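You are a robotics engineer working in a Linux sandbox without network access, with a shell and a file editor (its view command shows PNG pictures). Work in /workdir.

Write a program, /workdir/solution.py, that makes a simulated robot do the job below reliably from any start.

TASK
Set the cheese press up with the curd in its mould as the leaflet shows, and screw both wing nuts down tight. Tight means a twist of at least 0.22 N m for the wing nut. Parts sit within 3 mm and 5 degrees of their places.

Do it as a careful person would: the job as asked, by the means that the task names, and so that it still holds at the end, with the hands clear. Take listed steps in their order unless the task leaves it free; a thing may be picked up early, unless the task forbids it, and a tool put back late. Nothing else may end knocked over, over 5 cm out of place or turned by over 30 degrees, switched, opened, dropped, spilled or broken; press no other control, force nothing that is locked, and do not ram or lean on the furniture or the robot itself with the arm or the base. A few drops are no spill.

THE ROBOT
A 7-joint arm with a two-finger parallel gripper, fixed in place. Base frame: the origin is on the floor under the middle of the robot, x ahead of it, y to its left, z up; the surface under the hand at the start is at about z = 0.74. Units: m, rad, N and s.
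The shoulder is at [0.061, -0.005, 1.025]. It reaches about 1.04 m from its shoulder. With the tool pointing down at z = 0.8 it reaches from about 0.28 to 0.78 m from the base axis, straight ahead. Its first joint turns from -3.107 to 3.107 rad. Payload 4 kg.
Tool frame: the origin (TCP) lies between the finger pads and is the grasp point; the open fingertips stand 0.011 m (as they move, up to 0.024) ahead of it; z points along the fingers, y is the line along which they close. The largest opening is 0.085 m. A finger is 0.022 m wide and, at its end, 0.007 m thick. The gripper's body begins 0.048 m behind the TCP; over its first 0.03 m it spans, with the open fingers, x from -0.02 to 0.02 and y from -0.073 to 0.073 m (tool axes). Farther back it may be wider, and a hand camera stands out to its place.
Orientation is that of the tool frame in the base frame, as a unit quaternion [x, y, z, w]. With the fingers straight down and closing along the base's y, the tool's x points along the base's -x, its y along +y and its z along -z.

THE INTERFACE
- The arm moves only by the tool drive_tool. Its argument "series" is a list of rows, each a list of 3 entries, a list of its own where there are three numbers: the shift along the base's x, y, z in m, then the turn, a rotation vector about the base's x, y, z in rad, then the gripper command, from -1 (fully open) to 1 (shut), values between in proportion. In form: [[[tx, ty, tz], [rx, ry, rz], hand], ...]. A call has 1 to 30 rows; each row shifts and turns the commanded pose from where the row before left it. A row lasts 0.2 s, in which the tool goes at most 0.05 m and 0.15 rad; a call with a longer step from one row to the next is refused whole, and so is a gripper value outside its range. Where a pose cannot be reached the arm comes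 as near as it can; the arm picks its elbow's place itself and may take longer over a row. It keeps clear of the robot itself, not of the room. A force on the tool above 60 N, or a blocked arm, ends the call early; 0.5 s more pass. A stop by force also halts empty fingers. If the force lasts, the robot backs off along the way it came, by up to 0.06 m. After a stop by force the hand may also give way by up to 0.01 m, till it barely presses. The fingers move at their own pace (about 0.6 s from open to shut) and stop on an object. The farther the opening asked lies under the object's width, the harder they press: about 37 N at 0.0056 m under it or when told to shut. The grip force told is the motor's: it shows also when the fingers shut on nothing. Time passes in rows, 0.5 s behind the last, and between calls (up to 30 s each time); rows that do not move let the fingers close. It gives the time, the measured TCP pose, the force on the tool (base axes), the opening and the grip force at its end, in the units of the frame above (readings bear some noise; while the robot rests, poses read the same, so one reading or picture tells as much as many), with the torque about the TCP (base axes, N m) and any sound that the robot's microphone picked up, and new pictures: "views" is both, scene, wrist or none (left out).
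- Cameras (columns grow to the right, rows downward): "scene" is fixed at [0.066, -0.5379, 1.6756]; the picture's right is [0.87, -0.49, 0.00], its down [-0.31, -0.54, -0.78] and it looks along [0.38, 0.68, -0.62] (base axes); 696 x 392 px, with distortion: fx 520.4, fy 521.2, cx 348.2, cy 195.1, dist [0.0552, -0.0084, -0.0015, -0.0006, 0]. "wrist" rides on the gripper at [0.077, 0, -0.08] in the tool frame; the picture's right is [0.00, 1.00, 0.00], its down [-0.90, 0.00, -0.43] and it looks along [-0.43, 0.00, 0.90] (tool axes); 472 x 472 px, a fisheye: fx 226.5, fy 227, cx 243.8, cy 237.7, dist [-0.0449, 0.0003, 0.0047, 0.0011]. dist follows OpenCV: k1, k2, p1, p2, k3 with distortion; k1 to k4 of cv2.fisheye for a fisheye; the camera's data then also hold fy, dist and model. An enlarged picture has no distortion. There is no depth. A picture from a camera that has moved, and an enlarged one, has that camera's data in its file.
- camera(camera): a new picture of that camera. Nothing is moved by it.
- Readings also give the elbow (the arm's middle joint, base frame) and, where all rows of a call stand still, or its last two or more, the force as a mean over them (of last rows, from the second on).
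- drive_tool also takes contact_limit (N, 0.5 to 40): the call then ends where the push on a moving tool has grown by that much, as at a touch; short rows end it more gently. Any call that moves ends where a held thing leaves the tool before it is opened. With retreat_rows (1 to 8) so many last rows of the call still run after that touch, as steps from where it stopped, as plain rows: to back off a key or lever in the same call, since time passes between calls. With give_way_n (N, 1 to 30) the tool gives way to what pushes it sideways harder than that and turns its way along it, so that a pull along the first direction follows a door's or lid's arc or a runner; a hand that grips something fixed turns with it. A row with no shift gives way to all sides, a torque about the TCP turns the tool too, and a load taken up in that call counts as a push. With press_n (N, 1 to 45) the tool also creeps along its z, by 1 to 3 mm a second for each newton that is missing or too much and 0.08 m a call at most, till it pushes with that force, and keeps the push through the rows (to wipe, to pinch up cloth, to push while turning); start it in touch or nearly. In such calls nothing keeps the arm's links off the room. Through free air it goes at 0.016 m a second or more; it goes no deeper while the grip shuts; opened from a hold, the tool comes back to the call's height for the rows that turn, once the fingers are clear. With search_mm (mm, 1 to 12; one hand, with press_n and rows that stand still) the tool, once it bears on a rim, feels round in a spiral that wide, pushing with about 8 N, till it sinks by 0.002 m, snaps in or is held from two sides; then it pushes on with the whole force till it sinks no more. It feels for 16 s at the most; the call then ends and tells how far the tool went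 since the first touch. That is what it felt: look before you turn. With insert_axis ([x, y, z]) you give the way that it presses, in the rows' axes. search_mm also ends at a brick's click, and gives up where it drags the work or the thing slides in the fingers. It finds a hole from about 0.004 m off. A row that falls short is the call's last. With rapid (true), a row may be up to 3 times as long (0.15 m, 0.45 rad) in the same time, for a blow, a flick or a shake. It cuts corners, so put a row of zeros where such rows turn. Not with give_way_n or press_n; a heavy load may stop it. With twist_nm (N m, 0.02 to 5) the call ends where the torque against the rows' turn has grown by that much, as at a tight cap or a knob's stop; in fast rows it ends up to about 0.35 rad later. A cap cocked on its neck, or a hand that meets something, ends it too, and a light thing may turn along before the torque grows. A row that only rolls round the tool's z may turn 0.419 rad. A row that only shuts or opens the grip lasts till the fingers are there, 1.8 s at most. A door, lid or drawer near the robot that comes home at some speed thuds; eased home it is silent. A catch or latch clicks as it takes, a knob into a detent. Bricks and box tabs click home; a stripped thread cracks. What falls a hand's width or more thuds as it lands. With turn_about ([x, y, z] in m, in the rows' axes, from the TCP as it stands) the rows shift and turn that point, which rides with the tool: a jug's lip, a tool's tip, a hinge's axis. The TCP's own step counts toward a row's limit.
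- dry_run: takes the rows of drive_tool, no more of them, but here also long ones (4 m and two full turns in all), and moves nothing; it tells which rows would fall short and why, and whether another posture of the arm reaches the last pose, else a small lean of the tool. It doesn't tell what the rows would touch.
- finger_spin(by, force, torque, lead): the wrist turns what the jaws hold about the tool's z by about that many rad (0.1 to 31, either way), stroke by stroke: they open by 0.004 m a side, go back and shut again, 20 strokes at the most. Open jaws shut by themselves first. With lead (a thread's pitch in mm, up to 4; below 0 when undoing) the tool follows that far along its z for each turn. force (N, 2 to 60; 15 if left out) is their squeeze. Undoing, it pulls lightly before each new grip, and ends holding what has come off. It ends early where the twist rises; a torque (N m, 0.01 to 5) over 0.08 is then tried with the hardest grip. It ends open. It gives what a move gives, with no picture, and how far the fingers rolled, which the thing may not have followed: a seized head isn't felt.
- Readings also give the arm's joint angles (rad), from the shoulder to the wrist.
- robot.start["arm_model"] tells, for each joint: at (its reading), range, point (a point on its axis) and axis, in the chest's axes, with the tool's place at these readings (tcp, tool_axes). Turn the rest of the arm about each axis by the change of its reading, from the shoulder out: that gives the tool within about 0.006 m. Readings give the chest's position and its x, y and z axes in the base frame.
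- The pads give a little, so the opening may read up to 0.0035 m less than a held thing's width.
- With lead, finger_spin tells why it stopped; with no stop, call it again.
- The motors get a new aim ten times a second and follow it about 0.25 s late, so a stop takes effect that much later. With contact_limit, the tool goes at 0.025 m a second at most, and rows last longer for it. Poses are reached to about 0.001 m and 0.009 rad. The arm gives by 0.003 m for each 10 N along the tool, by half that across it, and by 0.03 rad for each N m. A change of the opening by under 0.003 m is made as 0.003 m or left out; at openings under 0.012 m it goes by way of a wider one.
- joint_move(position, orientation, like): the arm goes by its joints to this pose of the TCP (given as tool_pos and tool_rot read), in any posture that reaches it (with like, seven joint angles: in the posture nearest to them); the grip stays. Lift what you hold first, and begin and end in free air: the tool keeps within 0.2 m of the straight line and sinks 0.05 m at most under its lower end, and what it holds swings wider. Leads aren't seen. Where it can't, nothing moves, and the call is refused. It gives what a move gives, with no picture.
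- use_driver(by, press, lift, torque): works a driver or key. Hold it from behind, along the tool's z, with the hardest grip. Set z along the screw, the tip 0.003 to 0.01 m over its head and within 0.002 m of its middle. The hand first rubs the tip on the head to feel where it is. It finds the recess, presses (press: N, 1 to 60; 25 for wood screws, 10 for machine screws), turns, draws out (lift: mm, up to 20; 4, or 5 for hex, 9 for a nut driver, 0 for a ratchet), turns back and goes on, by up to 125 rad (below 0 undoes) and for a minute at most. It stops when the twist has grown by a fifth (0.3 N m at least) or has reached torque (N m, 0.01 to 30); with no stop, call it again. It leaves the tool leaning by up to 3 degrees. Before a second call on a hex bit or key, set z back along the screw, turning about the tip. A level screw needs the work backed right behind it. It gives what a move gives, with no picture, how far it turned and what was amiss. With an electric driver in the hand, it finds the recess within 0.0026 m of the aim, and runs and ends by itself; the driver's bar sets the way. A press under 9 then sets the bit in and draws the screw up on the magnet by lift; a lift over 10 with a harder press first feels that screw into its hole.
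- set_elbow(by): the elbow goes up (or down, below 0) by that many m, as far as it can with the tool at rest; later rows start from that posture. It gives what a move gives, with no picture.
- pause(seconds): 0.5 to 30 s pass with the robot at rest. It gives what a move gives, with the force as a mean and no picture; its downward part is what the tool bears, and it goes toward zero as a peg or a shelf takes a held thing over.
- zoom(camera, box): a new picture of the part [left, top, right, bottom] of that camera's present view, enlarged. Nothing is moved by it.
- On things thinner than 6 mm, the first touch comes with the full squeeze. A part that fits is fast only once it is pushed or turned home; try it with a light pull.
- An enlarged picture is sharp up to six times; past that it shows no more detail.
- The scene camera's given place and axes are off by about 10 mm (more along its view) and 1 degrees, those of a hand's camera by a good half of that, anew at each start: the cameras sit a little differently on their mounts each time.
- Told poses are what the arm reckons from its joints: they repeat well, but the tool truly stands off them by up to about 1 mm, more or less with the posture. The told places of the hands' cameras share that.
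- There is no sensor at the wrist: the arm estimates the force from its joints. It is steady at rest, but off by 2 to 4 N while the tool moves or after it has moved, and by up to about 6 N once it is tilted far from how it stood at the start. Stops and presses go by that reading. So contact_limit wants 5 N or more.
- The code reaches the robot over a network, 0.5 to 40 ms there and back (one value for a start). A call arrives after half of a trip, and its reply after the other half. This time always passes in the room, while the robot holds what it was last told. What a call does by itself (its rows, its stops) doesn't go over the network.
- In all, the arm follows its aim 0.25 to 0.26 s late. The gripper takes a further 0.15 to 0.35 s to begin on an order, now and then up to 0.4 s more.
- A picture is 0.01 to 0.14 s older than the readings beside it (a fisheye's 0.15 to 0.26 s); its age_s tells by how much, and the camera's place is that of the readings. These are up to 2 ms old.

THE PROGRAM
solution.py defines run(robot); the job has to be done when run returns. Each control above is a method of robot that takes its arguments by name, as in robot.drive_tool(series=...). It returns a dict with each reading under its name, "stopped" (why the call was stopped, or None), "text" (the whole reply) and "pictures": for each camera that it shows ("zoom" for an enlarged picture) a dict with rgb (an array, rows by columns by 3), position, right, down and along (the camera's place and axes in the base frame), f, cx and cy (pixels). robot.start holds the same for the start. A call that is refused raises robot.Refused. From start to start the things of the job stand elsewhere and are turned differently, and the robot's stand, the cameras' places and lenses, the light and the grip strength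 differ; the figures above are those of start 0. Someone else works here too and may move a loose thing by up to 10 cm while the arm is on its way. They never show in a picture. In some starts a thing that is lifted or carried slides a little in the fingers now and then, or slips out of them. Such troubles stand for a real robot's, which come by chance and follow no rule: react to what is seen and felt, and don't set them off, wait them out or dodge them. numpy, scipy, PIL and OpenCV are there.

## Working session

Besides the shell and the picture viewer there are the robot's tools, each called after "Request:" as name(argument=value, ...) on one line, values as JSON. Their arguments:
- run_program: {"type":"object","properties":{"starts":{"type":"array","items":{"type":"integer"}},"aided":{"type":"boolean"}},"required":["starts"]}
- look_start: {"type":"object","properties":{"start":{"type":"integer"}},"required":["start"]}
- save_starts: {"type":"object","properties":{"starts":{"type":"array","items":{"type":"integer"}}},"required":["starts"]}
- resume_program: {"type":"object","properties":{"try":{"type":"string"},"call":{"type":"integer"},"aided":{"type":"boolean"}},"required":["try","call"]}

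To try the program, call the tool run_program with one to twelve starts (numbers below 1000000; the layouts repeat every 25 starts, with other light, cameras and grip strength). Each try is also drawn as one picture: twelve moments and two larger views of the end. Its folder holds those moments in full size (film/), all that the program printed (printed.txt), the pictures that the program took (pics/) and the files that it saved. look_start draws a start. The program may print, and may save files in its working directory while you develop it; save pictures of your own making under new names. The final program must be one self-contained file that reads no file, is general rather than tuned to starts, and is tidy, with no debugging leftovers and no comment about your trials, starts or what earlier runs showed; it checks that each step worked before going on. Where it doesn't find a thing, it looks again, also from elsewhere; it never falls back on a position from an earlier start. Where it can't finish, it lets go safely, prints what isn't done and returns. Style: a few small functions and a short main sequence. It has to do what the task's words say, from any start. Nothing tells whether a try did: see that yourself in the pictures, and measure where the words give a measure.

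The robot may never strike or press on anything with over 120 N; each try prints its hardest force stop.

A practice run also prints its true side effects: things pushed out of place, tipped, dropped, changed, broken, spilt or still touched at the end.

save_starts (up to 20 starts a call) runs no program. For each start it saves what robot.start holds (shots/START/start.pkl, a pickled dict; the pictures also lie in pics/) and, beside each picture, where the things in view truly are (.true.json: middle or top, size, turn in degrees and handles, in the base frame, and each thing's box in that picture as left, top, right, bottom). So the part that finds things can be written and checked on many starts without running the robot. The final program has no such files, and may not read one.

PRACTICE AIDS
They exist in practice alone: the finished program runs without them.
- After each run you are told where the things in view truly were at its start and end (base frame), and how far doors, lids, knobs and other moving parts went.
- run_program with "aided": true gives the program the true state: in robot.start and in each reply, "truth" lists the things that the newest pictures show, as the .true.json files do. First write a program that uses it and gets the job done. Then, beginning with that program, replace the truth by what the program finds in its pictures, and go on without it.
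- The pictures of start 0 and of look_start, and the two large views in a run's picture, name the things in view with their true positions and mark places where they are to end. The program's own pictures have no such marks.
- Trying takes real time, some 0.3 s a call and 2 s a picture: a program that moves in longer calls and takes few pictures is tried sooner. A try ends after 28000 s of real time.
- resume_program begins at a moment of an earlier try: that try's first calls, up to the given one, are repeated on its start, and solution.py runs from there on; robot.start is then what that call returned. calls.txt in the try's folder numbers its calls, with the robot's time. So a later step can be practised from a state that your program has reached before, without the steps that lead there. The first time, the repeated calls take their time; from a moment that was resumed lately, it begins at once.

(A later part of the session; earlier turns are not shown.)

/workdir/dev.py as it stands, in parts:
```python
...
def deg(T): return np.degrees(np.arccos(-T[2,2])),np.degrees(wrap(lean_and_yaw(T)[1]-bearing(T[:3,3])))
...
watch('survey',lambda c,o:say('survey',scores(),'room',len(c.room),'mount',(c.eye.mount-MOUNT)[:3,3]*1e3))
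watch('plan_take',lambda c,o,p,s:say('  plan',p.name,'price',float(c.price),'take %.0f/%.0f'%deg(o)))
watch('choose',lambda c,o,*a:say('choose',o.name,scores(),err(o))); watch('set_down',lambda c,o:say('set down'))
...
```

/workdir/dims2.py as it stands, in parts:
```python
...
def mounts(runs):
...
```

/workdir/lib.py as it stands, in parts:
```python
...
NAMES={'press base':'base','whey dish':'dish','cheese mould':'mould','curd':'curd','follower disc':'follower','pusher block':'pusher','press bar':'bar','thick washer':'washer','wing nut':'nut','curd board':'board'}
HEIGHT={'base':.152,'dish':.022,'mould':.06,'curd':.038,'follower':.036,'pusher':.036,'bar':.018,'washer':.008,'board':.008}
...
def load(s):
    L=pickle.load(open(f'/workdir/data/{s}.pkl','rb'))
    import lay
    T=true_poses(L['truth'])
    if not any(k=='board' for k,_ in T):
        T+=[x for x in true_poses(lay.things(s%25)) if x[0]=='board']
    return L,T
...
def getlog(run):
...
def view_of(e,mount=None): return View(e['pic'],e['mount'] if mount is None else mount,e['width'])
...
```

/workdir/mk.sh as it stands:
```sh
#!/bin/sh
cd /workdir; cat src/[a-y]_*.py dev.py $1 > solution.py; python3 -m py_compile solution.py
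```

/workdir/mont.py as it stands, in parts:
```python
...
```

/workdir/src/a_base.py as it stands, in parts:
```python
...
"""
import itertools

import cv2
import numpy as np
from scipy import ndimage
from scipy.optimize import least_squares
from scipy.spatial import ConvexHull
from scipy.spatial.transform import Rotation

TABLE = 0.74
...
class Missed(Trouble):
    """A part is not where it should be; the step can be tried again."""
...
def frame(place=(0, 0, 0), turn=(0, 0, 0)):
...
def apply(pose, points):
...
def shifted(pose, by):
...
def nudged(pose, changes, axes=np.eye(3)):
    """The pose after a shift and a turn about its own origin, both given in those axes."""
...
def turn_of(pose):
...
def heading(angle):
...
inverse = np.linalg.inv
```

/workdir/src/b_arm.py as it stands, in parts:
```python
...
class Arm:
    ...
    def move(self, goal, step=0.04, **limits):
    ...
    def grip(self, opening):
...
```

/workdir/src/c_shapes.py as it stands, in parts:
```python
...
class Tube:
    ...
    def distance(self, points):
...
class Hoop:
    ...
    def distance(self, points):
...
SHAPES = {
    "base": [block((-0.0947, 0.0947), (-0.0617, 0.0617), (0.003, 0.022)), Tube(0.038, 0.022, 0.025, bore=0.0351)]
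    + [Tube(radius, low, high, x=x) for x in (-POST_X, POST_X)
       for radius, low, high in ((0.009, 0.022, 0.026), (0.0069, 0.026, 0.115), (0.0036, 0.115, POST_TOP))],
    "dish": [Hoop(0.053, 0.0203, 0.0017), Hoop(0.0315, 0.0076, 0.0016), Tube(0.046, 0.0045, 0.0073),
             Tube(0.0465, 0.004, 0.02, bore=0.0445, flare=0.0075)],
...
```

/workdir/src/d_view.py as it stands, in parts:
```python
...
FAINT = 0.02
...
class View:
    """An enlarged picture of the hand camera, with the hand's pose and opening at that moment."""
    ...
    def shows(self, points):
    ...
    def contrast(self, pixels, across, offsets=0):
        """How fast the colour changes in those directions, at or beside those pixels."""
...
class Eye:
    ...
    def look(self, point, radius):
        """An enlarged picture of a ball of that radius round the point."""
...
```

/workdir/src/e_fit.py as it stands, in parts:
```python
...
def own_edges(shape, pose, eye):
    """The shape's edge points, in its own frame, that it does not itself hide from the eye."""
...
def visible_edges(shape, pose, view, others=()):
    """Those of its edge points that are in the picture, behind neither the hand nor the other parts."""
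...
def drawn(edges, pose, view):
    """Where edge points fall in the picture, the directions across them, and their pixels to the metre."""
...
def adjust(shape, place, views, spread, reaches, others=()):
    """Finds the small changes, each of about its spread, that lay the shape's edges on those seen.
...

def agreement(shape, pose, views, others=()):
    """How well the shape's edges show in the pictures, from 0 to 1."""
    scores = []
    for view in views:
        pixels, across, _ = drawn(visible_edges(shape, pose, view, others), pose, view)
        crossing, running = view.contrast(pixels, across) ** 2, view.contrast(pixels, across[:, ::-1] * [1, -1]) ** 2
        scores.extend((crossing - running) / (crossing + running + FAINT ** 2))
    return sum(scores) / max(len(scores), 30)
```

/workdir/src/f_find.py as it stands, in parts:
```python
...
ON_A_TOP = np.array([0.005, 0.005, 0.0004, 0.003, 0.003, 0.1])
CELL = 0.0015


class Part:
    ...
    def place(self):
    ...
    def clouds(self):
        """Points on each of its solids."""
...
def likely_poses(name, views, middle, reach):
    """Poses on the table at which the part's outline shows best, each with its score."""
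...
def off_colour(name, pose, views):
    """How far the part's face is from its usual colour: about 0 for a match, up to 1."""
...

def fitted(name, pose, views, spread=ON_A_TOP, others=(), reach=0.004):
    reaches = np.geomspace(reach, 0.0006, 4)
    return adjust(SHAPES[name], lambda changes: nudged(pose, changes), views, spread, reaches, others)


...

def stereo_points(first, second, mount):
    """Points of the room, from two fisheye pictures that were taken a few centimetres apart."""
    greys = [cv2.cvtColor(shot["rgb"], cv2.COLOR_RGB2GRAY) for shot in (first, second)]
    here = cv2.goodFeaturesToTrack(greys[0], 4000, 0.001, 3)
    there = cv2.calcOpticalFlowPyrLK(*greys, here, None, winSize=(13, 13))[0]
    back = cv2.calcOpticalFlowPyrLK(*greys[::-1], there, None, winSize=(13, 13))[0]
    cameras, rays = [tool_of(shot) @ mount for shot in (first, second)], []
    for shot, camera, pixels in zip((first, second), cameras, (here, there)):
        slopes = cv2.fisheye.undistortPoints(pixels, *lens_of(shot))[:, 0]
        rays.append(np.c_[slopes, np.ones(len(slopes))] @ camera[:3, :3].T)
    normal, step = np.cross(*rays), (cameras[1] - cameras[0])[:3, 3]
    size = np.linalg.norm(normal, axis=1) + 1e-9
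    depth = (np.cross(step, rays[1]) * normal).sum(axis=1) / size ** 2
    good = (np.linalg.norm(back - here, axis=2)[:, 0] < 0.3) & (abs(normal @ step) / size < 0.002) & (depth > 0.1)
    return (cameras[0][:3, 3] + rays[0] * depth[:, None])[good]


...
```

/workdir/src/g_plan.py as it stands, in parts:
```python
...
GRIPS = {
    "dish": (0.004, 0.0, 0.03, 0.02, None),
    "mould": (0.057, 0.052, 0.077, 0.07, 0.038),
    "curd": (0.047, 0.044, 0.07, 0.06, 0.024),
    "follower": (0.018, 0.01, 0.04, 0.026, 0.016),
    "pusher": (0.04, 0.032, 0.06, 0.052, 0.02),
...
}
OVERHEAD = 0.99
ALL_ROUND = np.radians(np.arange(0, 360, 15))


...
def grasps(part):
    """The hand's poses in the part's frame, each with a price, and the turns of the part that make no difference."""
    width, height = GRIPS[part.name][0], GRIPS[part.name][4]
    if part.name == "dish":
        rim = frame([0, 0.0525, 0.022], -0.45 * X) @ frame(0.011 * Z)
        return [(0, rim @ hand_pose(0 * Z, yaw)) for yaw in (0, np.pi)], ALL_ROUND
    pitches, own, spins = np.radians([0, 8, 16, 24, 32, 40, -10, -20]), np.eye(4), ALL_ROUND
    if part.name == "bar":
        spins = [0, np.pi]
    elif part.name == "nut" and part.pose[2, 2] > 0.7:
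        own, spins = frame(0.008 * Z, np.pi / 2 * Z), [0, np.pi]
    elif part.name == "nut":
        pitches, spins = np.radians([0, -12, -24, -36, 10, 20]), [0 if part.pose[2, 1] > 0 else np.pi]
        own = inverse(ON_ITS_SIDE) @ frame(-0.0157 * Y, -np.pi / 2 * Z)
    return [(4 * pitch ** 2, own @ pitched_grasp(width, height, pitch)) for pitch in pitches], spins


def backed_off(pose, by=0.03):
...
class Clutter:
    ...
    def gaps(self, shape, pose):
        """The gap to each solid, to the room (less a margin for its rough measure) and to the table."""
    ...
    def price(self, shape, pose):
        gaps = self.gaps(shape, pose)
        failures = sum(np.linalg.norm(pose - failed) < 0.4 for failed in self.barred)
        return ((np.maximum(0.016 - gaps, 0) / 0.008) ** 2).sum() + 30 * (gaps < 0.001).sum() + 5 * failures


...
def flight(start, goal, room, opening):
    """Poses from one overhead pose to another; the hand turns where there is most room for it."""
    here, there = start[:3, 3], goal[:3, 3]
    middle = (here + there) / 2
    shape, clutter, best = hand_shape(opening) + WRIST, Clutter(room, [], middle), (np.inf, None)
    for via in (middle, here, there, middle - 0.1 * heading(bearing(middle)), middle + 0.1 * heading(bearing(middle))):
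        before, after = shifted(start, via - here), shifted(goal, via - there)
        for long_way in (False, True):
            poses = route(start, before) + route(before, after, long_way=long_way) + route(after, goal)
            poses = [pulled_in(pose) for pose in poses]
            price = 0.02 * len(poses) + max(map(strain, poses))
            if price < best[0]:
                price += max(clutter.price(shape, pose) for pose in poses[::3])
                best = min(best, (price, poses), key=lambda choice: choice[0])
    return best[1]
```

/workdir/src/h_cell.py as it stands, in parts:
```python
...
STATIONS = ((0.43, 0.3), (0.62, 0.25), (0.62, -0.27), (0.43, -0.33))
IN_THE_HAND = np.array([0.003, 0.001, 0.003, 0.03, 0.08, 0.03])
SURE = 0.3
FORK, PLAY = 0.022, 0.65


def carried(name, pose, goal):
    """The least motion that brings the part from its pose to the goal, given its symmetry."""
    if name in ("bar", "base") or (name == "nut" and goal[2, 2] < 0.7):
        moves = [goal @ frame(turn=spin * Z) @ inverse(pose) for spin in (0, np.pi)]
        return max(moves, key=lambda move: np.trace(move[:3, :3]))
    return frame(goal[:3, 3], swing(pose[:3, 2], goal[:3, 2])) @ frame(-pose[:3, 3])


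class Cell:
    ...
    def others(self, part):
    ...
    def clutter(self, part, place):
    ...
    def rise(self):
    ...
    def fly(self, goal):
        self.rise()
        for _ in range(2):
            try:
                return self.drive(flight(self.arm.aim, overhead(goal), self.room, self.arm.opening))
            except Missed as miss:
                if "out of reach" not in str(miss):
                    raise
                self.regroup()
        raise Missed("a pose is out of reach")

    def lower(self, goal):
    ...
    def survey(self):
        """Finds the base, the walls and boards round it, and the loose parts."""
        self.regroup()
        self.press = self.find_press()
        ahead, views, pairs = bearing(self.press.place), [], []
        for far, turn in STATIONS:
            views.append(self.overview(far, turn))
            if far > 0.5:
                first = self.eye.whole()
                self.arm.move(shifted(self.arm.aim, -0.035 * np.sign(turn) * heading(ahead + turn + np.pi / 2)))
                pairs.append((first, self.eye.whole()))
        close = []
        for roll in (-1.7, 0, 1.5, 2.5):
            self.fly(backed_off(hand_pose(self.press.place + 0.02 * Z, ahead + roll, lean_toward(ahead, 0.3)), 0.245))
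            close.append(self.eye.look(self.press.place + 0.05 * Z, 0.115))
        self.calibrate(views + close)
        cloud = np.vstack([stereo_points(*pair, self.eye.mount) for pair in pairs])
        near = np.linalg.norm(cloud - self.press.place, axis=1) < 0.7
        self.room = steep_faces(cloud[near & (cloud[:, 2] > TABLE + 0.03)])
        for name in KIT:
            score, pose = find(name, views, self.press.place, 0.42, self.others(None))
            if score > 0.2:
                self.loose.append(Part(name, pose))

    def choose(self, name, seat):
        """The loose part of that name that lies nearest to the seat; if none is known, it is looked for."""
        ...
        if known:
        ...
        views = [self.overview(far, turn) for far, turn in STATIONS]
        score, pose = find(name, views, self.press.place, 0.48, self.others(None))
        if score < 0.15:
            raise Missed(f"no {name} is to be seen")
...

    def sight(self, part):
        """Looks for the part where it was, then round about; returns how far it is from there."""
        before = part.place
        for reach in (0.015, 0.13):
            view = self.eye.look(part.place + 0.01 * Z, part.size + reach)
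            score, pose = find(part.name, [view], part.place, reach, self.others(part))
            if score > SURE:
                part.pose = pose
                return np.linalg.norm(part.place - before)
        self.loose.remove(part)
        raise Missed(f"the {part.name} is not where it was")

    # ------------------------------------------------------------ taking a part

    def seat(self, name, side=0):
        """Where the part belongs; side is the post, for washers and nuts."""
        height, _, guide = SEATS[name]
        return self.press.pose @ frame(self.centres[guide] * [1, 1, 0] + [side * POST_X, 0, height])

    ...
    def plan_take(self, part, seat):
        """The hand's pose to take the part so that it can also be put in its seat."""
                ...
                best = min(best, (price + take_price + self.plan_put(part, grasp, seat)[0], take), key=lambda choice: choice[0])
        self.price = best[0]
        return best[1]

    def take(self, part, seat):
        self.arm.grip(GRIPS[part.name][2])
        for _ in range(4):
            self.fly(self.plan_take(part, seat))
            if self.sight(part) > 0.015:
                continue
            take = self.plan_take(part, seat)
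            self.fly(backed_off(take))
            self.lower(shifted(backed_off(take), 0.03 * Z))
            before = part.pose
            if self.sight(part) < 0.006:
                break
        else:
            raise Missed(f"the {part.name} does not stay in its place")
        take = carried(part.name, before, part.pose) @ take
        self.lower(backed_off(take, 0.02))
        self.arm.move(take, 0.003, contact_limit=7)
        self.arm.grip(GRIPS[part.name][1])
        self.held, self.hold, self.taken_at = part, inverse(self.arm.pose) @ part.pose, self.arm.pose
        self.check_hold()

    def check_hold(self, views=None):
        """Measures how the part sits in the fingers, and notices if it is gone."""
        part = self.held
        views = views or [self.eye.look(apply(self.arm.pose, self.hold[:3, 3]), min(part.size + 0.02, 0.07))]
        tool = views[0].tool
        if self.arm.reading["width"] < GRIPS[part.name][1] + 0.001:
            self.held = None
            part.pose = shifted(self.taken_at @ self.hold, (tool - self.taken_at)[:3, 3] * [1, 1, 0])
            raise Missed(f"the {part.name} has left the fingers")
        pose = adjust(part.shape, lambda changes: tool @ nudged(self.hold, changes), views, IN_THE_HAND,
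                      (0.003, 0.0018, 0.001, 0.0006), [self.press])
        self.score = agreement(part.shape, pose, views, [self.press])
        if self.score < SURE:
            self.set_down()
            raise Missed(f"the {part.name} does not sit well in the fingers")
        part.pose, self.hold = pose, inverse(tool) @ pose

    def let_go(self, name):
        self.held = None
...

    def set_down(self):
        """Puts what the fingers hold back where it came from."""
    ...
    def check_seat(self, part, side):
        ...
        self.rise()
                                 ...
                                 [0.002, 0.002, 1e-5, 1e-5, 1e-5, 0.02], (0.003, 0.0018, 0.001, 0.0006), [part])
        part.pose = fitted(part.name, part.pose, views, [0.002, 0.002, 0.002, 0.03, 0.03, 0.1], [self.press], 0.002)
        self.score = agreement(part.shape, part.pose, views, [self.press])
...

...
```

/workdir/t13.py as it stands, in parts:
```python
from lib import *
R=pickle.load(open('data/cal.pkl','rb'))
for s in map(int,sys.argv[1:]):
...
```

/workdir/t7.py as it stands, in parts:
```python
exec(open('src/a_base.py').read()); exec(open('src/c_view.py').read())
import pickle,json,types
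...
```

View /workdir/pics/m.png

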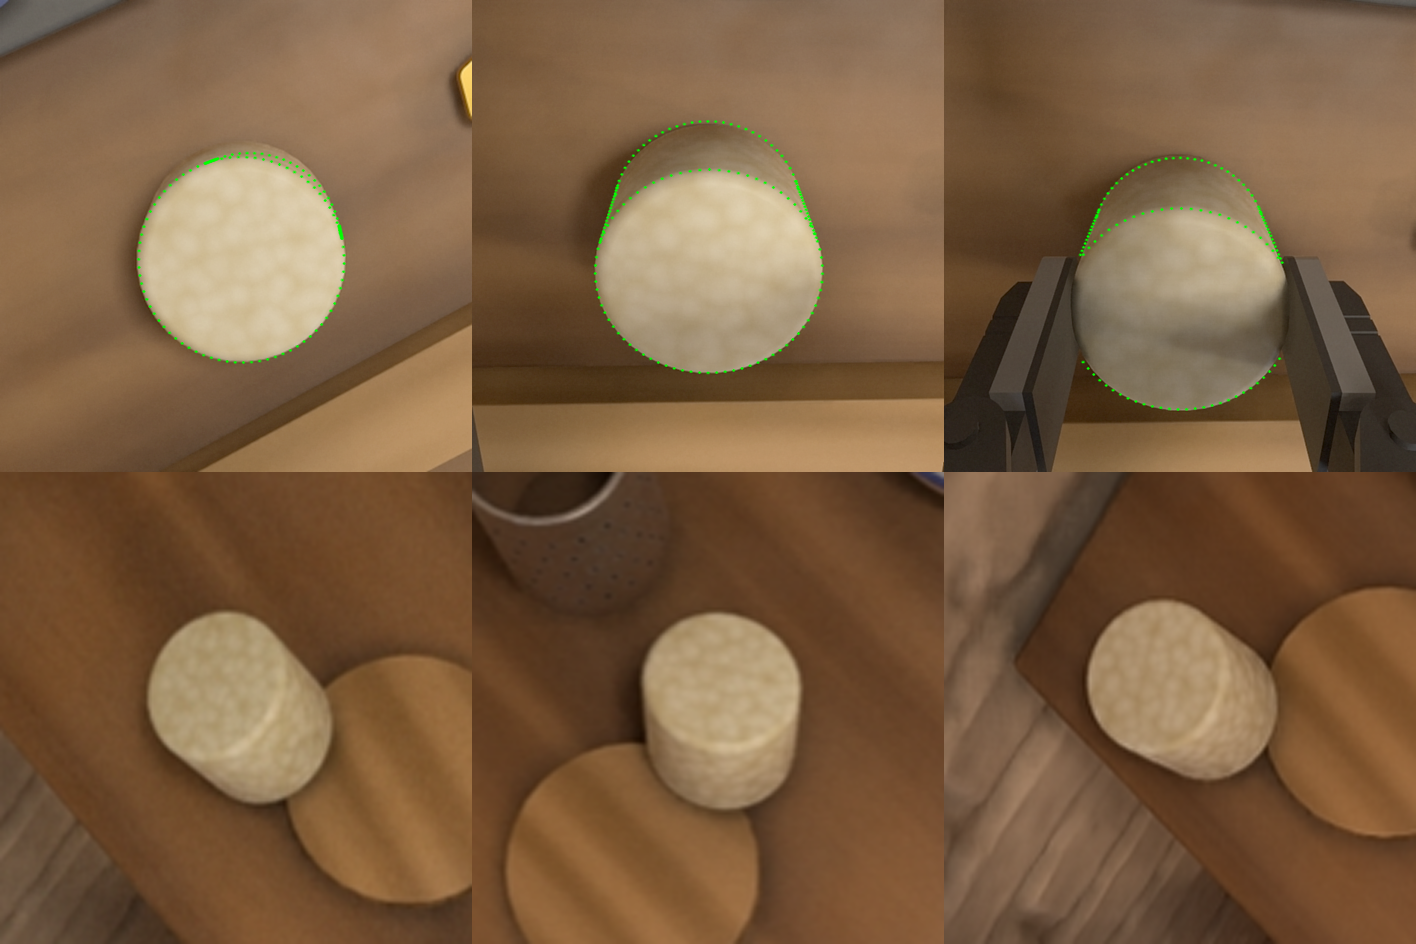

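```bash
cd /workdir; python3 - <<'EOF'
s=open('src/e_fit.py').read()
a=s.index("def agreement(")
s=s[:a]+'''def outline_marks(shape, pose, views, others):
    """How well the pictures show an edge at each edge point, up to 1, and how much outline the point stands for."""
    marks, shares = [], []
    for view in views:
        pixels, across, scale = drawn(visible_edges(shape, pose, view, others), pose, view)
        crossing, running = view.contrast(pixels, across) ** 2, view.contrast(pixels, across[:, ::-1] * [1, -1]) ** 2
        marks.extend((crossing - running) / (crossing + running + FAINT ** 2))
        shares.extend(1 / np.exp(-(cdist(pixels, pixels) / (0.0015 * scale)) ** 2).sum(axis=0))
    return np.array(marks), np.array(shares)


def agreement(shape, pose, views, others=()):
    """How well the shape's edges show in the pictures, from 0 to 1."""
    marks, shares = outline_marks(shape, pose, views, others)
    return marks @ shares / max(shares.sum(), 20)


def best_fit(shape, guesses, views, spread, reach, others=(), axes=np.eye(3)):
    """Fits the shape from each guess, and keeps the pose that explains most outline; the first wins a near tie."""
    fits = []
    for guess in guesses:
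        pose = adjust(shape, lambda changes: nudged(guess, changes, axes), views, spread, np.geomspace(reach, 0.0005, 4), others)
        marks, shares = outline_marks(shape, pose, views, others)
        fits.append(((marks - 0.2) @ shares - 0.02 * shares.sum() * bool(fits), pose))
    return max(fits, key=lambda fit: fit[0])[1]
'''
open('src/e_fit.py','w').write(s)
s=open('src/a_base.py').read()
s=s.replace("import itertools\n\n","").replace("from scipy.optimize import least_squares\n","").replace("from scipy.spatial import ConvexHull\n","from scipy.spatial import ConvexHull\nfrom scipy.spatial.distance import cdist\n")
open('src/a_base.py','w').write(s)
s=open('src/f_find.py').read()
a=s.index("def fitted("); b=s.index("def stereo_points")
s=s[:a]+'''def settled(name, pose, views, others):
    """The part's exact pose, from a rough one; the curd may also stand or lean on its board."""
    if name != "curd":
        return best_fit(SHAPES[name], [pose], views, ON_A_TOP, 0.005, others)
    top = pose @ frame(0.043 * Z)
    guesses = [top @ frame(-height * Z) for height in (0.043, 0.035)]
    guesses += [top @ frame(turn=0.25 * heading(way)) @ frame(-0.038 * Z) for way in np.arange(8) * np.pi / 4]
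    return best_fit(SHAPES[name], guesses, views, [0.003, 0.003, 0.0006, 0.02, 0.02, 0.1], 0.003, others)


def in_the_open(place, views, room):
    """Whether no wall or board hides this place from all of the pictures."""
    lines = [np.linspace(view.camera[:3, 3], place + 0.02 * Z, 60) for view in views]
    return not len(room) or any(cdist(line, room).min() > 0.011 for line in lines)


def find(name, views, middle, reach, others=(), room=()):
    """The best match for the part near middle, away from the other parts, with its score."""
    guesses = [(score - off_colour(name, pose, views), pose) for score, pose in likely_poses(name, views, middle, reach)
               if all(distance(other.shape, other.pose, pose[:3, 3] + 0.005 * Z) > 0.006 for other in others if other.name != "board")]
    matches = [(0.0, None)]
    for _, pose in sorted(guesses, key=lambda guess: -guess[0]):
        near = [view for view in views if view.shows(np.vstack(Part(name, pose).clouds())).mean() > 0.2]
        if near and in_the_open(pose[:3, 3], near, room):
            pose = settled(name, pose, near, others)
            matches.append((agreement(SHAPES[name], pose, near, others) - off_colour(name, pose, near), pose))
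        if len(matches) > 3 or matches[-1][0] > 0.7:
            break
    return max(matches, key=lambda match: match[0])


'''+s[b:]
open('src/f_find.py','w').write(s)
EOF
cat > t15.py <<'EOF'
from lib import *
cal=pickle.load(open('data/cal.pkl','rb'))
def rep(tag,sc,P,t): print(tag,'%.2f'%sc,(apply(P,.019*Z)-t['centre'])*1e3,'tilt %.0f/%d'%(np.degrees(np.arccos(P[2,2].clip(0,1))),t['tilt']))
for s in range(25,38):
    D=pickle.load(open(f'data/{s}.pkl','rb')); t=[t for t in D['truth'] if t['name']=='curd'][0]; M=cal[s]; M=M[0] if isinstance(M,(tuple,list)) else M
    vs=[View(p,M,.085) for p in D['survey']]; t0=time.time()
    sc,P=find('curd',vs,np.array(t['centre']),.03); rep(s,sc,P,t)
print(time.time()-t0)
for run in('016','022'):
  for e in getlog(run):
    if e['stack'][-1]=='sight curd' and e['n']<125:
        t=[t for t in e['truth'] if t['name']=='curd'][0]; sc,P=find('curd',[view_of(e)],np.array(t['centre']),.015); rep(e['n'],sc,P,t)
EOF
python3 t15.py
```

```text
Traceback (most recent call last):
  File "/workdir/t15.py", line 7, in <module>
    sc,P=find('curd',vs,np.array(t['centre']),.03); rep(s,sc,P,t)
                                                    ~~~^^^^^^^^^^
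  File "/workdir/t15.py", line 3, in rep
    def rep(tag,sc,P,t): print(tag,'%.2f'%sc,(apply(P,.019*Z)-t['centre'])*1e3,'tilt %.0f/%d'%(np.degrees(np.arccos(P[2,2].clip(0,1))),t['tilt']))
                                              ~~~~~^^^^^^^^^^
  File "/workdir/src/a_base.py", line 38, in apply
    return np.asarray(points) @ pose[:3, :3].T + pose[:3, 3]
                                ~~~~^^^^^^^^
TypeError: 'NoneType' object is not subscriptable
```

```bash
cd /workdir; python3 -c "
import pickle; c=pickle.load(open('data/cal.pkl','rb')); print(type(c[25]),c[25])"; sed -n 1,14p t13.py
```

```text
<class 'tuple'> (array([[ 0.37249713, -0.92803335,  0.        ,  0.6312955 ],
       [ 0.92803335,  0.37249713,  0.        ,  0.32727985],
       [ 0.        ,  0.        ,  1.        ,  0.74      ],
       [ 0.        ,  0.        ,  0.        ,  1.        ]]), array([[ 0.02040114, -0.89872601, -0.43803578,  0.07366292],
       [ 0.99978129,  0.02035445,  0.00480235, -0.00255631],
       [ 0.00459999, -0.43803795,  0.89894471, -0.07865084],
       [ 0.        ,  0.        ,  0.        ,  1.        ]]))
from lib import *
R=pickle.load(open('data/cal.pkl','rb'))
for s in map(int,sys.argv[1:]):
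    L,T=load(s); B,m=R[s]; t=time.time()
    v=View(L['first'][0],MOUNT,.085); sc,P=find('base',[v],np.r_[v.camera[:2,3],0]+.12*heading(bearing(v.camera[:3,3])),.3)
    o=['base %.2f %.0f'%(sc,np.linalg.norm((P-B)[:2,3])*1e3)]
    V=[View(p,m,.085) for p in L['survey']]; parts=[Part('base',B)]
    for k in 'dish mould curd bar follower washer washer nut nut pusher board'.split():
        sc,P=find(k,V,B[:3,3],.42,parts)
        if P is None: o.append(k+' NONE'); continue
        e=min([np.linalg.norm((P-Q)[:2,3]) for n,Q in T if n==k]+[9])
        o.append('%s %.2f %.0f'%(k[:4],sc,e*1e3)+(' tilt %.0f'%np.degrees(np.arccos(P[2,2])) if k=='curd' else '')); parts.append(Part(k,P))
    print(s,' | '.join(o),round(time.time()-t),flush=True)
```

```bash
cd /workdir; sed -i 's/M=M\[0\] if/M=M[1] if/' t15.py; python3 t15.py
```

```text
25 0.82 [ 0.52  3.65 -0.19] tilt 1/0
26 0.94 [-3.47  2.04  7.81] tilt 4/0
27 0.84 [-0.71  0.13  0.48] tilt 14/15
28 0.94 [0.06 0.53 0.12] tilt 1/0
29 0.90 [-1.2   1.66  0.26] tilt 1/0
30 0.91 [ 1.91  1.71 -1.1 ] tilt 1/0
31 0.93 [-0.37  1.11 -1.4 ] tilt 1/0
32 0.96 [ 0.8   0.86 -0.14] tilt 13/14
33 0.86 [ 2.1   1.57 -0.22] tilt 3/0
34 0.94 [-0.15  0.32 -0.59] tilt 1/0
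35 0.80 [-1.4   2.85 -3.73] tilt 3/11
36 0.94 [-2.1  -0.28 -2.17] tilt 17/18
37 0.87 [-0.08  1.37  0.78] tilt 12/13
0.32950282096862793
117 0.91 [0.28 0.15 0.27] tilt 0/0
121 0.83 [-0.13  0.48  0.7 ] tilt 0/0
106 0.89 [-1.21 -1.63 -0.76] tilt 1/0
110 0.88 [-0.89 -1.28 -0.95] tilt 0/0
120 0.90 [-0.9  -1.6  -0.62] tilt 0/0
124 0.86 [-1.   -0.85 -1.01] tilt 0/0
```

```bash
cd /workdir; cat >> src/f_find.py <<'EOF'


def in_fingers(name, pose, views, others):
    """The pose of a held part, which may have slid down or turned between the pads since it had that pose."""
    tool = views[0].tool
    pads = apply(tool, 0.012 * Z)
    guesses = [frame(pads - slide * Z, pitch * tool[:3, 1]) @ shifted(pose, -pads)
               for slide in (0, 0.003, 0.006, 0.01, 0.015) for pitch in (0, -0.2, 0.2)]
    return best_fit(SHAPES[name], guesses, views, IN_THE_HAND, 0.0018, others, tool[:3, :3])
EOF
python3 - <<'EOF'
s=open('/workdir/src/f_find.py').read()
s=s.replace("CELL = 0.0015\n","IN_THE_HAND = np.array([0.001, 0.0005, 0.001, 0.015, 0.03, 0.015])\nCELL = 0.0015\n")
open('/workdir/src/f_find.py','w').write(s)
s=open('/workdir/src/h_cell.py').read()
s=s.replace("IN_THE_HAND = np.array([0.003, 0.001, 0.003, 0.03, 0.08, 0.03])\n","")
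open('/workdir/src/h_cell.py','w').write(s)
EOF
cat > t16.py <<'EOF'
from lib import *
M=pickle.load(open('data/mounts.pkl','rb'))
for run in sys.argv[1:]:
  L=getlog(run); hold=None; skip=False
  for i,e in enumerate(L):
    if not e['held']: hold=None; continue
    if skip: skip=False; continue
    k=e['held'][0]; m=M.get(run,e['mount']); vs=[view_of(e,m)]
    if k=='bar' and 'line_up bar' in e['stack']: vs.append(view_of(L[i+1],m)); skip=True
    if hold is None: hold=e['held'][1]
    t0=time.time(); press=Part('base',e['press'][0]); tool=vs[0].tool
    P=in_fingers(k,tool@hold,vs,[press]); h=inverse(tool)@P
    c=apply(P,HEIGHT.get(k,.023)/2*Z); t=min([t for t in e['truth'] if NAMES.get(t['name'])==k],key=lambda t:np.linalg.norm(t['centre']-c))
    print(run,e['n'],k,'%.2f'%agreement(SHAPES[k],P,vs,[press]),'slid',((h-hold)[:3,3]*1e3).round(1),np.degrees(turn_of(h@inverse(hold))).round(1),'err',((c-t['centre'])*1e3).round(1),'tilt %.1f/%d'%(np.degrees(np.arccos(min(1,P[2,2]))),t['tilt']),'%.1fs'%(time.time()-t0)); hold=h
EOF
python3 t16.py 016 022
```

```text
016 53 dish 0.80 slid [-1.2 -0.1  0.7] [ 0.8 -0.5 -0.1] err [-0.4 -0.1  0.8] tilt 1.0/1 0.8s
016 57 dish 0.82 slid [-0.3  0.5  1. ] [ 0.3 -0.1 -0. ] err [ 1.  -1.2 -0.6] tilt 1.1/1 0.7s
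016 82 mould 0.82 slid [ 0.5  0.8 -0.5] [-0.1  0.  -0. ] err [-0.4  0.3  0.4] tilt 0.6/1 0.7s
016 86 mould 0.84 slid [0.4 0.  0.3] [0.1 0.8 0. ] err [0.6 0.1 0.3] tilt 1.3/1 0.7s
016 92 mould 0.83 slid [-0.1 -0.1 -0.1] [ 0.1 -0.1  0. ] err [-0.5  0.4  0.9] tilt 0.5/0 0.7s
016 98 mould 0.85 slid [-0.1 -0.  -0.1] [-0.  -0.2  0. ] err [-0.   0.1  0.5] tilt 0.2/1 0.7s
016 104 mould 0.86 slid [-0.  -0.   0.1] [0.1 0.1 0. ] err [ 0.2 -0.2 -0.1] tilt 0.6/0 0.7s
016 129 curd 0.77 slid [-3.7 -0.3  5.6] [ 0.1 -1.   0. ] err [-0.9  3.9 -3.8] tilt 1.6/0 0.3s
016 133 curd 0.78 slid [-0.3  0.   0.2] [-0.2 -0.6 -0. ] err [-0.7  3.9 -3.2] tilt 5.1/3 0.3s
016 158 follower 0.62 slid [-0.2 -0.5 -0.4] [0.1 0.2 0. ] err [-0.3 -0.7  0.4] tilt 0.6/0 0.4s
016 162 follower 0.59 slid [ 1.1 -0.1 -0.4] [-0.1  0.8  0. ] err [ 0.4 -0.3  0.2] tilt 1.6/1 0.4s
016 187 pusher 0.80 slid [-0.   0.1  2.8] [ 0.5  0.5 -0. ] err [ 0.  -0.5 -0.2] tilt 1.1/0 0.3s
016 191 pusher 0.64 slid [ 0.1 -0.  -0.4] [-0.  -0.8 -0. ] err [ 0.1 -0.2 -0.2] tilt 0.5/1 0.3s
016 217 bar 0.90 slid [0.1 0.2 0.4] [0.1 0.2 0.2] err [0.2 0.1 0.4] tilt 0.4/0 0.7s
016 223 bar 0.89 slid [ 0.  0. -0.] [-0.1 -0.   0. ] err [0.1 0.6 0.8] tilt 0.7/1 0.7s
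016 250 washer 0.89 slid [-0.4 -0.1  1. ] [-0.1 -1.5 -0. ] err [ 0.1 -0.6 -0.8] tilt 0.9/0 0.3s
016 254 washer 0.81 slid [ 0.3 -0.  -0.5] [ 0.  -0.6  0. ] err [-0.3 -0.1 -0.1] tilt 0.6/2 0.3s
016 279 washer 0.77 slid [ 0.4 -0.1  1.2] [-0.3  3.8  0.1] err [0.2 1.1 0.9] tilt 3.3/4 0.3s
016 283 washer 0.73 slid [-0.7  0.   1.2] [-0.2  0.2  0.1] err [-0.3  2.2 -0.7] tilt 0.4/1 0.3s
016 289 washer 0.73 slid [ 0.1  0.  -0.3] [-0.   0.4  0. ] err [-0.6  2.   0.8] tilt 0.3/1 0.3s
016 295 washer 0.77 slid [-0.5  0.   0.7] [-0.  -0.1  0. ] err [-0.8  2.5 -0.6] tilt 0.8/1 0.3s
016 301 washer 0.74 slid [ 0.2  0.  -0.1] [ 0.1  1.4 -0. ] err [-0.5  3.1  0.3] tilt 0.8/2 0.2s
016 307 washer 0.74 slid [ 0.3 -0.1 -0.4] [-0.   0.7  0. ] err [-0.6  2.5 -0.3] tilt 0.3/1 0.2s
022 52 dish 0.66 slid [-0.7 -0.2  0.5] [-0.4 -0.2 -0. ] err [-1.1 -2.4 -1.2] tilt 0.2/0 0.8s
022 57 dish 0.80 slid [-0.2 -0.2  0.7] [0.4 0.1 0. ] err [-1.  -0.6  0. ] tilt 0.2/0 0.8s
022 61 dish 0.83 slid [-0.2  0.1  0.3] [0.3 0.2 0. ] err [-1.  -1.5 -0.8] tilt 0.4/1 0.7s
022 84 mould 0.68 slid [ 0.5 -0.4  2.1] [-0.2  0.9  0. ] err [-0.7 -1.  -2.1] tilt 0.9/0 0.6s
022 89 mould 0.67 slid [-0.  -0.7  7. ] [ 0.1 -0.3 -0. ] err [-1.8 -0.9 -2.3] tilt 0.4/1 0.6s
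022 93 mould 0.70 slid [-0.2  0.1 -0. ] [-0.  -0.2  0. ] err [-2.4 -1.2 -2.7] tilt 1.0/1 0.6s
022 115 curd 0.70 slid [-1.5  0.7  1.3] [-0.  -0.8  0. ] err [-2.1 -1.9 -3. ] tilt 1.2/0 0.3s
022 162 curd 0.80 slid [-2.7 -0.6  2.6] [-0.2 -1.3 -0. ] err [-3.1 -1.2 -4.1] tilt 1.8/0 0.3s
022 167 curd 0.70 slid [-1.3  0.   3.9] [0.2 0.1 0. ] err [-0.5 -3.4 -4.4] tilt 0.6/0 0.3s
```

```bash
cd /workdir; python3 - <<'EOF'
s=open('/workdir/src/f_find.py').read()
a=s.index("def in_fingers")
s=s[:a]+'''def in_fingers(name, pose, views, others):
    """The pose of a held part, which may have slid down or turned between the pads, and how well it shows.

    A small part's distance from the camera is poorly told by its size, so that is taken from where it sat.
    """
    shape, tool, eye = SHAPES[name], views[0].tool, views[0].camera[:3, 3]
    pads = apply(tool, 0.012 * Z)
    guesses = [frame(pads - slide * Z, pitch * tool[:3, 1]) @ shifted(pose, -pads)
               for slide in (0, 0.003, 0.006, 0.01, 0.015) for pitch in (0, -0.2, 0.2)]
    seen = best_fit(shape, guesses, views, IN_THE_HAND, 0.0018, others, tool[:3, :3])
    score = agreement(shape, seen, views, others)
    if name in ("dish", "bar"):
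        return seen, score
    middle = apply(seen, own_edges(shape, seen, eye)[:, :3]).mean(axis=0)
    ray, moved = (middle - eye) / np.linalg.norm(middle - eye), middle - apply(pose @ inverse(seen), middle)
    too_far, sunk = np.linalg.lstsq(np.c_[ray, -Z], moved, rcond=None)[0]
    return shifted(seen, -ray * (too_far if sunk > 0.002 else moved @ ray)), score
'''
s=s.replace("IN_THE_HAND = np.array([0.001, 0.0005, 0.001,","IN_THE_HAND = np.array([0.002, 0.0005, 0.002,")
open('/workdir/src/f_find.py','w').write(s)
s=open('t16.py').read()
s=s.replace("P=in_fingers","P,sc=in_fingers").replace("agreement(SHAPES[k],P,vs,[press])","sc").replace("    c=apply","    if k in('dish','bar'): hold=h; continue\n    c=apply")
open('t16.py','w').write(s)
EOF
python3 t16.py 016 022
```

```text
016 82 mould 0.82 slid [0.  0.8 0. ] [-0.1  0.1 -0. ] err [-0.5 -0.  -0.2] tilt 0.6/1 0.7s
016 86 mould 0.81 slid [0.6 0.1 0.1] [0.1 0.9 0. ] err [ 0.6 -0.  -0. ] tilt 1.4/1 0.7s
016 92 mould 0.83 slid [-0.2 -0.1 -0.1] [ 0.1 -0.2  0. ] err [-0.6  0.2  0.5] tilt 0.5/0 0.7s
016 98 mould 0.85 slid [-0.2 -0.  -0. ] [-0.  -0.2  0. ] err [-0.1 -0.2  0.1] tilt 0.2/1 0.7s
016 104 mould 0.86 slid [ 0.1 -0.   0. ] [0.  0.1 0. ] err [ 0.2 -0.4 -0.4] tilt 0.6/0 0.7s
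016 129 curd 0.79 slid [-0.1 -0.3  0.2] [ 0.1 -1.5  0. ] err [-0.1  0.2  1.6] tilt 2.0/0 0.3s
016 133 curd 0.77 slid [-0.  0.  0.] [-0.1 -0.2  0. ] err [-0.  -0.2  2.1] tilt 5.2/3 0.3s
016 158 follower 0.62 slid [-0.4 -0.5 -0.3] [ 0.1 -0.   0. ] err [-0.3 -0.9  0.2] tilt 0.4/0 0.4s
016 162 follower 0.55 slid [ 3.9 -0.6  1. ] [ 0.3 10.6 -0. ] err [-0.  -0.6 -1.7] tilt 10.3/1 0.5s
016 187 pusher 0.76 slid [-0.4  0.2  3. ] [ 0.  -0.9  0. ] err [-0.1 -0.4 -0.4] tilt 0.6/0 0.3s
016 191 pusher 0.66 slid [ 0.  0. -0.] [-0.2  0.2  0. ] err [ 0.  -0.5 -0.7] tilt 1.1/1 0.3s
016 250 washer 0.86 slid [ 0.2 -0.2  0.2] [-0.1 -1.1 -0. ] err [ 0.2 -0.3  0.1] tilt 0.6/0 0.3s
016 254 washer 0.80 slid [-0. -0. -0.] [ 0.  -0.6  0. ] err [-0.2  0.   0.2] tilt 0.9/2 0.3s
016 279 washer 0.76 slid [ 1.  -0.2  0.4] [-0.2  3.5  0.1] err [0.4 0.3 1.4] tilt 3.1/4 0.2s
016 283 washer 0.70 slid [ 0.1  0.  -0. ] [-0.2  0.9  0.1] err [0.1 0.1 0.6] tilt 0.7/1 0.2s
016 289 washer 0.77 slid [ 0.  0. -0.] [ 0.   0.6 -0. ] err [-0.3  0.2  1.9] tilt 0.6/1 0.2s
016 295 washer 0.77 slid [ 0.  0. -0.] [-0.1  0.2  0. ] err [-0.3 -0.1  1. ] tilt 0.0/1 0.2s
016 301 washer 0.72 slid [0.2 0.  0. ] [ 0.   1.3 -0. ] err [-0.1  0.6  1.8] tilt 1.5/2 0.3s
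016 307 washer 0.75 slid [ 0.  -0.1 -0. ] [-0.   0.8  0. ] err [-0.2  0.4  0.9] tilt 0.6/1 0.2s
022 84 mould 0.67 slid [ 1.7 -0.3  0.7] [-0.2  0.9  0. ] err [-0.3 -2.4 -1. ] tilt 1.0/0 0.6s
022 89 mould 0.65 slid [ 0.9 -0.3  5.5] [-0.1 -0.2  0. ] err [0.3 0.6 0.1] tilt 0.5/1 0.6s
022 93 mould 0.67 slid [0.6 0.  0.1] [ 0.2  0.4 -0. ] err [ 0.   0.4 -0.5] tilt 1.8/1 0.7s
022 115 curd 0.74 slid [-1.2 -0.2 -0.7] [-0.3 -2.2 -0. ] err [-1.7 -1.  -1.1] tilt 2.6/0 0.3s
022 162 curd 0.79 slid [-0.6 -0.7 -0.3] [-0.2 -1.4 -0. ] err [-1.4 -1.2 -1. ] tilt 1.9/0 0.3s
022 167 curd 0.71 slid [-0.4  0.   2.7] [0.2 0.2 0. ] err [-1.1 -1.2  0.2] tilt 0.6/0 0.3s
```

```bash
cd /workdir; python3 - <<'EOF'
def sub(f,*pairs):
    s=open('/workdir/'+f).read()
    for a,b in zip(pairs[::2],pairs[1::2]):
        assert a in s,(f,a)
        s=s.replace(a,b)
    open('/workdir/'+f,'w').write(s)
open('/workdir/ed.py','w').write('''def sub(f,*pairs):
    s=open('/workdir/'+f).read()
    for a,b in zip(pairs[::2],pairs[1::2]):
        assert a in s,(f,a)
        s=s.replace(a,b)
    open('/workdir/'+f,'w').write(s)
def between(f,a,b,new):
    s=open('/workdir/'+f).read(); i=s.index(a); j=s.index(b,i) if b else len(s)
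    open('/workdir/'+f,'w').write(s[:i]+new+s[j:])
''')
from ed import *
sub('src/e_fit.py','''"""Fits the shape from each guess, and keeps the pose that explains most outline; the first wins a near tie."""''','''"""Fits the shape from each guess, and keeps the pose that explains most outline, less that guess's doubt."""''',
"    for guess in guesses:\n","    for doubt, guess in guesses:\n","(marks - 0.2) @ shares - 0.02 * shares.sum() * bool(fits)","(marks - 0.2 - doubt) @ shares")
sub('src/f_find.py',"best_fit(SHAPES[name], [pose], views","best_fit(SHAPES[name], [(0, pose)], views",
"guesses = [top @ frame(-height * Z) for height in (0.043, 0.035)]","guesses = [(0, top @ frame(-height * Z)) for height in (0.043, 0.035)]",
"guesses += [top @ frame(turn=0.25 * heading(way)) @ frame(-0.038 * Z) for","guesses += [(0.02, top @ frame(turn=0.25 * heading(way)) @ frame(-0.038 * Z)) for",
"guesses = [frame(pads - slide * Z, pitch * tool[:3, 1]) @ shifted(pose, -pads)\n","guesses = [(0.02 * bool(slide) + 0.12 * bool(pitch), frame(pads - slide * Z, pitch * tool[:3, 1]) @ shifted(pose, -pads))\n")
sub('src/g_plan.py','"curd": (0.047, 0.044,','"curd": (0.047, 0.043,',
"    return [(4 * pitch ** 2, own","    return [(4 * pitch ** 2 - 2 * min(pitch, 0) * (part.name != \"nut\"), own",
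"+ 30 * (gaps < 0.001).sum()","+ CRASH * (gaps < 0.001).sum()","OVERHEAD = 0.99\n","OVERHEAD = 0.99\nCRASH = 30\n")
between('src/h_cell.py',"    def sight(self","    # ------------------------------------------------------------ taking",'''    def sight(self, part):
        """Looks for the part where it was, then round about; returns how far it is from there."""
        before = part.place
        for reach in (0.015, 0.13):
            view = self.eye.look(part.place + 0.01 * Z, part.size + reach)
            if part.place[2] > TABLE + 0.015:
                pose = best_fit(part.shape, [(0, part.pose)], [view], ON_THE_PRESS, 0.002, [self.press])
                score = agreement(part.shape, pose, [view], [self.press])
            else:
                score, pose = find(part.name, [view], part.place, reach, self.others(part), self.room)
            if score > sure(part.name):
                part.pose = pose
                return np.linalg.norm(part.place - before)
        self.loose.remove(part)
        raise Missed(f"the {part.name} is not where it was")

''')
between('src/h_cell.py',"        self.price = best[0]\n","    def let_go",'''        self.price = best[0]
        return best

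    def take(self, part, seat):
        """Goes over the part, looks at it from far and from near, and grips it."""
        self.arm.grip(GRIPS[part.name][2])
        for _ in range(3):
            self.fly(self.plan_take(part, seat)[1])
            if self.sight(part) < 0.015:
                break
        for _ in range(4):
            price, take = self.plan_take(part, seat)
            if price > 2 * CRASH:
                raise Missed(f"there is no room to take the {part.name}")
            before, near = part.pose, shifted(backed_off(take), 0.03 * Z)
            if np.linalg.norm(self.arm.aim - near) > 0.1:
                self.fly(near)
            self.lower(near)
            if self.sight(part) < 0.006:
                break
        else:
            raise Missed(f"the {part.name} does not stay in its place")
        take = carried(part.name, before, part.pose) @ take
        self.lower(backed_off(take, 0.02))
        self.arm.move(take, 0.003, contact_limit=7)
        self.arm.grip(GRIPS[part.name][1])
        self.held, self.hold, self.taken_at = part, inverse(self.arm.pose) @ part.pose, self.arm.pose
        self.check_hold()

    def check_hold(self, views=None):
        """Measures how the part sits in the fingers, and notices if it is gone."""
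        part = self.held
        views = views or [self.eye.look(apply(self.arm.pose, self.hold[:3, 3]), min(part.size + 0.025, 0.07))]
        tool, pressing = views[0].tool, self.arm.reading["width"] > 0.002 and self.arm.reading["gripper_force"] > 0.7
        pose, score = in_fingers(part.name, tool @ self.hold, views, [self.press])
        self.score = score
        if score > (0.3 if pressing else 0.6):
            part.pose, self.hold = pose, inverse(tool) @ pose
        elif pressing:
            self.set_down()
            raise Missed(f"the {part.name} does not sit well in the fingers")
        else:
            self.held = None
            part.pose = shifted(self.taken_at @ self.hold, (tool - self.taken_at)[:3, 3] * [1, 1, 0])
            raise Missed(f"the {part.name} has left the fingers")

''')
sub('src/h_cell.py',"SURE = 0.3\n","ON_THE_PRESS = np.array([0.002, 0.002, 0.002, 0.03, 0.03, 0.1])\n",
"def carried(",'''def sure(name):
    """The score from which a match is believed; brass reflects its surroundings, and scores lower."""
    return 0.2 if name == "nut" else 0.45


def carried(''',
"self.press.place, 0.42, self.others(None))\n            if score > 0.2:","self.press.place, 0.42, self.others(None), self.room)\n            if score > sure(name):",
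"self.press.place, 0.48, self.others(None))\n        if score < 0.15:","self.press.place, 0.48, self.others(None), self.room)\n        if score < sure(name):",
"fitted(part.name, part.pose, views, [0.002, 0.002, 0.002, 0.03, 0.03, 0.1], [self.press], 0.002)","best_fit(part.shape, [(0, part.pose)], views, ON_THE_PRESS, 0.002, [self.press])",
"        self.rise()\n        for _ in range(2):\n            try:","        self.rise()\n        for _ in range(2):\n            try:")
between('src/g_plan.py',"    return best[1]\n",None,'''    if best[0] > CRASH:
        raise Missed("there is no free way for the hand")
    return best[1]
''') if False else None
s=open('src/g_plan.py').read(); i=s.rindex("    return best[1]\n")
s=s[:i]+'''    if max(clutter.gaps(shape, pose)[0] < -0.012 for pose in best[1][3:] + best[1][-1:]):
        raise Missed("there is no free way for the hand")
    return best[1]
'''
open('src/g_plan.py','w').write(s)
sub('dev.py',"'take %.0f/%.0f'%deg(o))","'take %.0f/%.0f'%deg(o[1]))")
EOF
./mk.sh
```

```text
(no output)
```

Request:
run_program(starts=[53], aided=true)

```text
start 53: the program ran to its end; ended at 1051 s after 594 calls; force stops 0; side effects: none; picture: runs/023_start53/film.png
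truly, at the start (base frame, m): press base middle [0.538, 0.272, 0.816], turned -95.0 degrees; whey dish middle [0.723, 0.544, 0.751], turned 171.0 degrees; cheese mould middle [0.527, 0.546, 0.77], turned 35.0 degrees; curd middle [0.408, 0.247, 0.759], turned -4.0 degrees; follower disc middle [0.602, 0.125, 0.758], turned -12.0 degrees; pusher block middle [0.498, 0.098, 0.758], turned -154.0 degrees; press bar middle [0.347, 0.247, 0.749], turned 92.0 degrees; thick washer middle [0.654, 0.195, 0.744], turned -173.0 degrees; thick washer middle [0.446, 0.023, 0.744], turned 180.0 degrees; wing nut middle [0.414, 0.16, 0.748], turned -100.0 degrees; wing nut middle [0.542, 0.03, 0.748], turned -133.0 degrees; tea towel middle [0.519, -0.157, 0.76], its own corners [[0.36, -0.169, 0.741], [0.51, -0.219, 0.741], [0.615, -0.072, 0.741], [0.563, -0.111, 0.768]], 20% lying open; blue mailer left inner wall middle [0.459, -0.353, 0.741], turned to -0.0 degrees (shut 90.0, open 0.0); blue mailer left wall top middle [0.459, -0.388, 0.741], turned to -0.0 degrees (shut 90.0, open 0.0); fudge box middle [0.635, -0.345, 0.75], turned -2.0 degrees
truly, at the end (base frame, m): press base middle [0.538, 0.272, 0.816], turned -95.0 degrees; whey dish middle [0.538, 0.273, 0.773], turned 104.0 degrees; cheese mould middle [0.539, 0.274, 0.799], turned 64.0 degrees; follower disc middle [0.538, 0.273, 0.825], turned -1.0 degrees; pusher block middle [0.538, 0.274, 0.837], turned -96.0 degrees; press bar middle [0.537, 0.272, 0.864], turned -95.0 degrees; thick washer middle [0.543, 0.344, 0.877], turned -81.0 degrees; thick washer middle [0.531, 0.201, 0.877], turned -154.0 degrees; wing nut middle [0.532, 0.201, 0.899], turned 38.0 degrees; wing nut middle [0.544, 0.344,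 0.898], turned 118.0 degrees; cheese press leaflet middle [0.786, 0.239, 0.873], turned -90.0 degrees; curd board middle [0.383, 0.45, 0.744], turned 90.0 degrees
truly, parts that move: blue mailer left inner wall turns from 90 (shut) to 0 (open) degrees: -0 at the start, -0 to -0 on the way, -0 at the end; blue mailer left wall top turns from 90 (shut) to 0 (open) degrees: -0 at the start, -0 to -0 on the way, -0 at the end
the washer has left the fingers; trying again
the washer has left the fingers; trying again
the washer has left the fingers; trying again
the washer is not where it was; trying again
the washer has left the fingers; trying again
the washer has left the fingers; trying again
the washer is not where it was; trying again
the washer has left the fingers; trying again
the washer is not where it was; trying again
the washer has left the fingers; trying again
cpu 113
```

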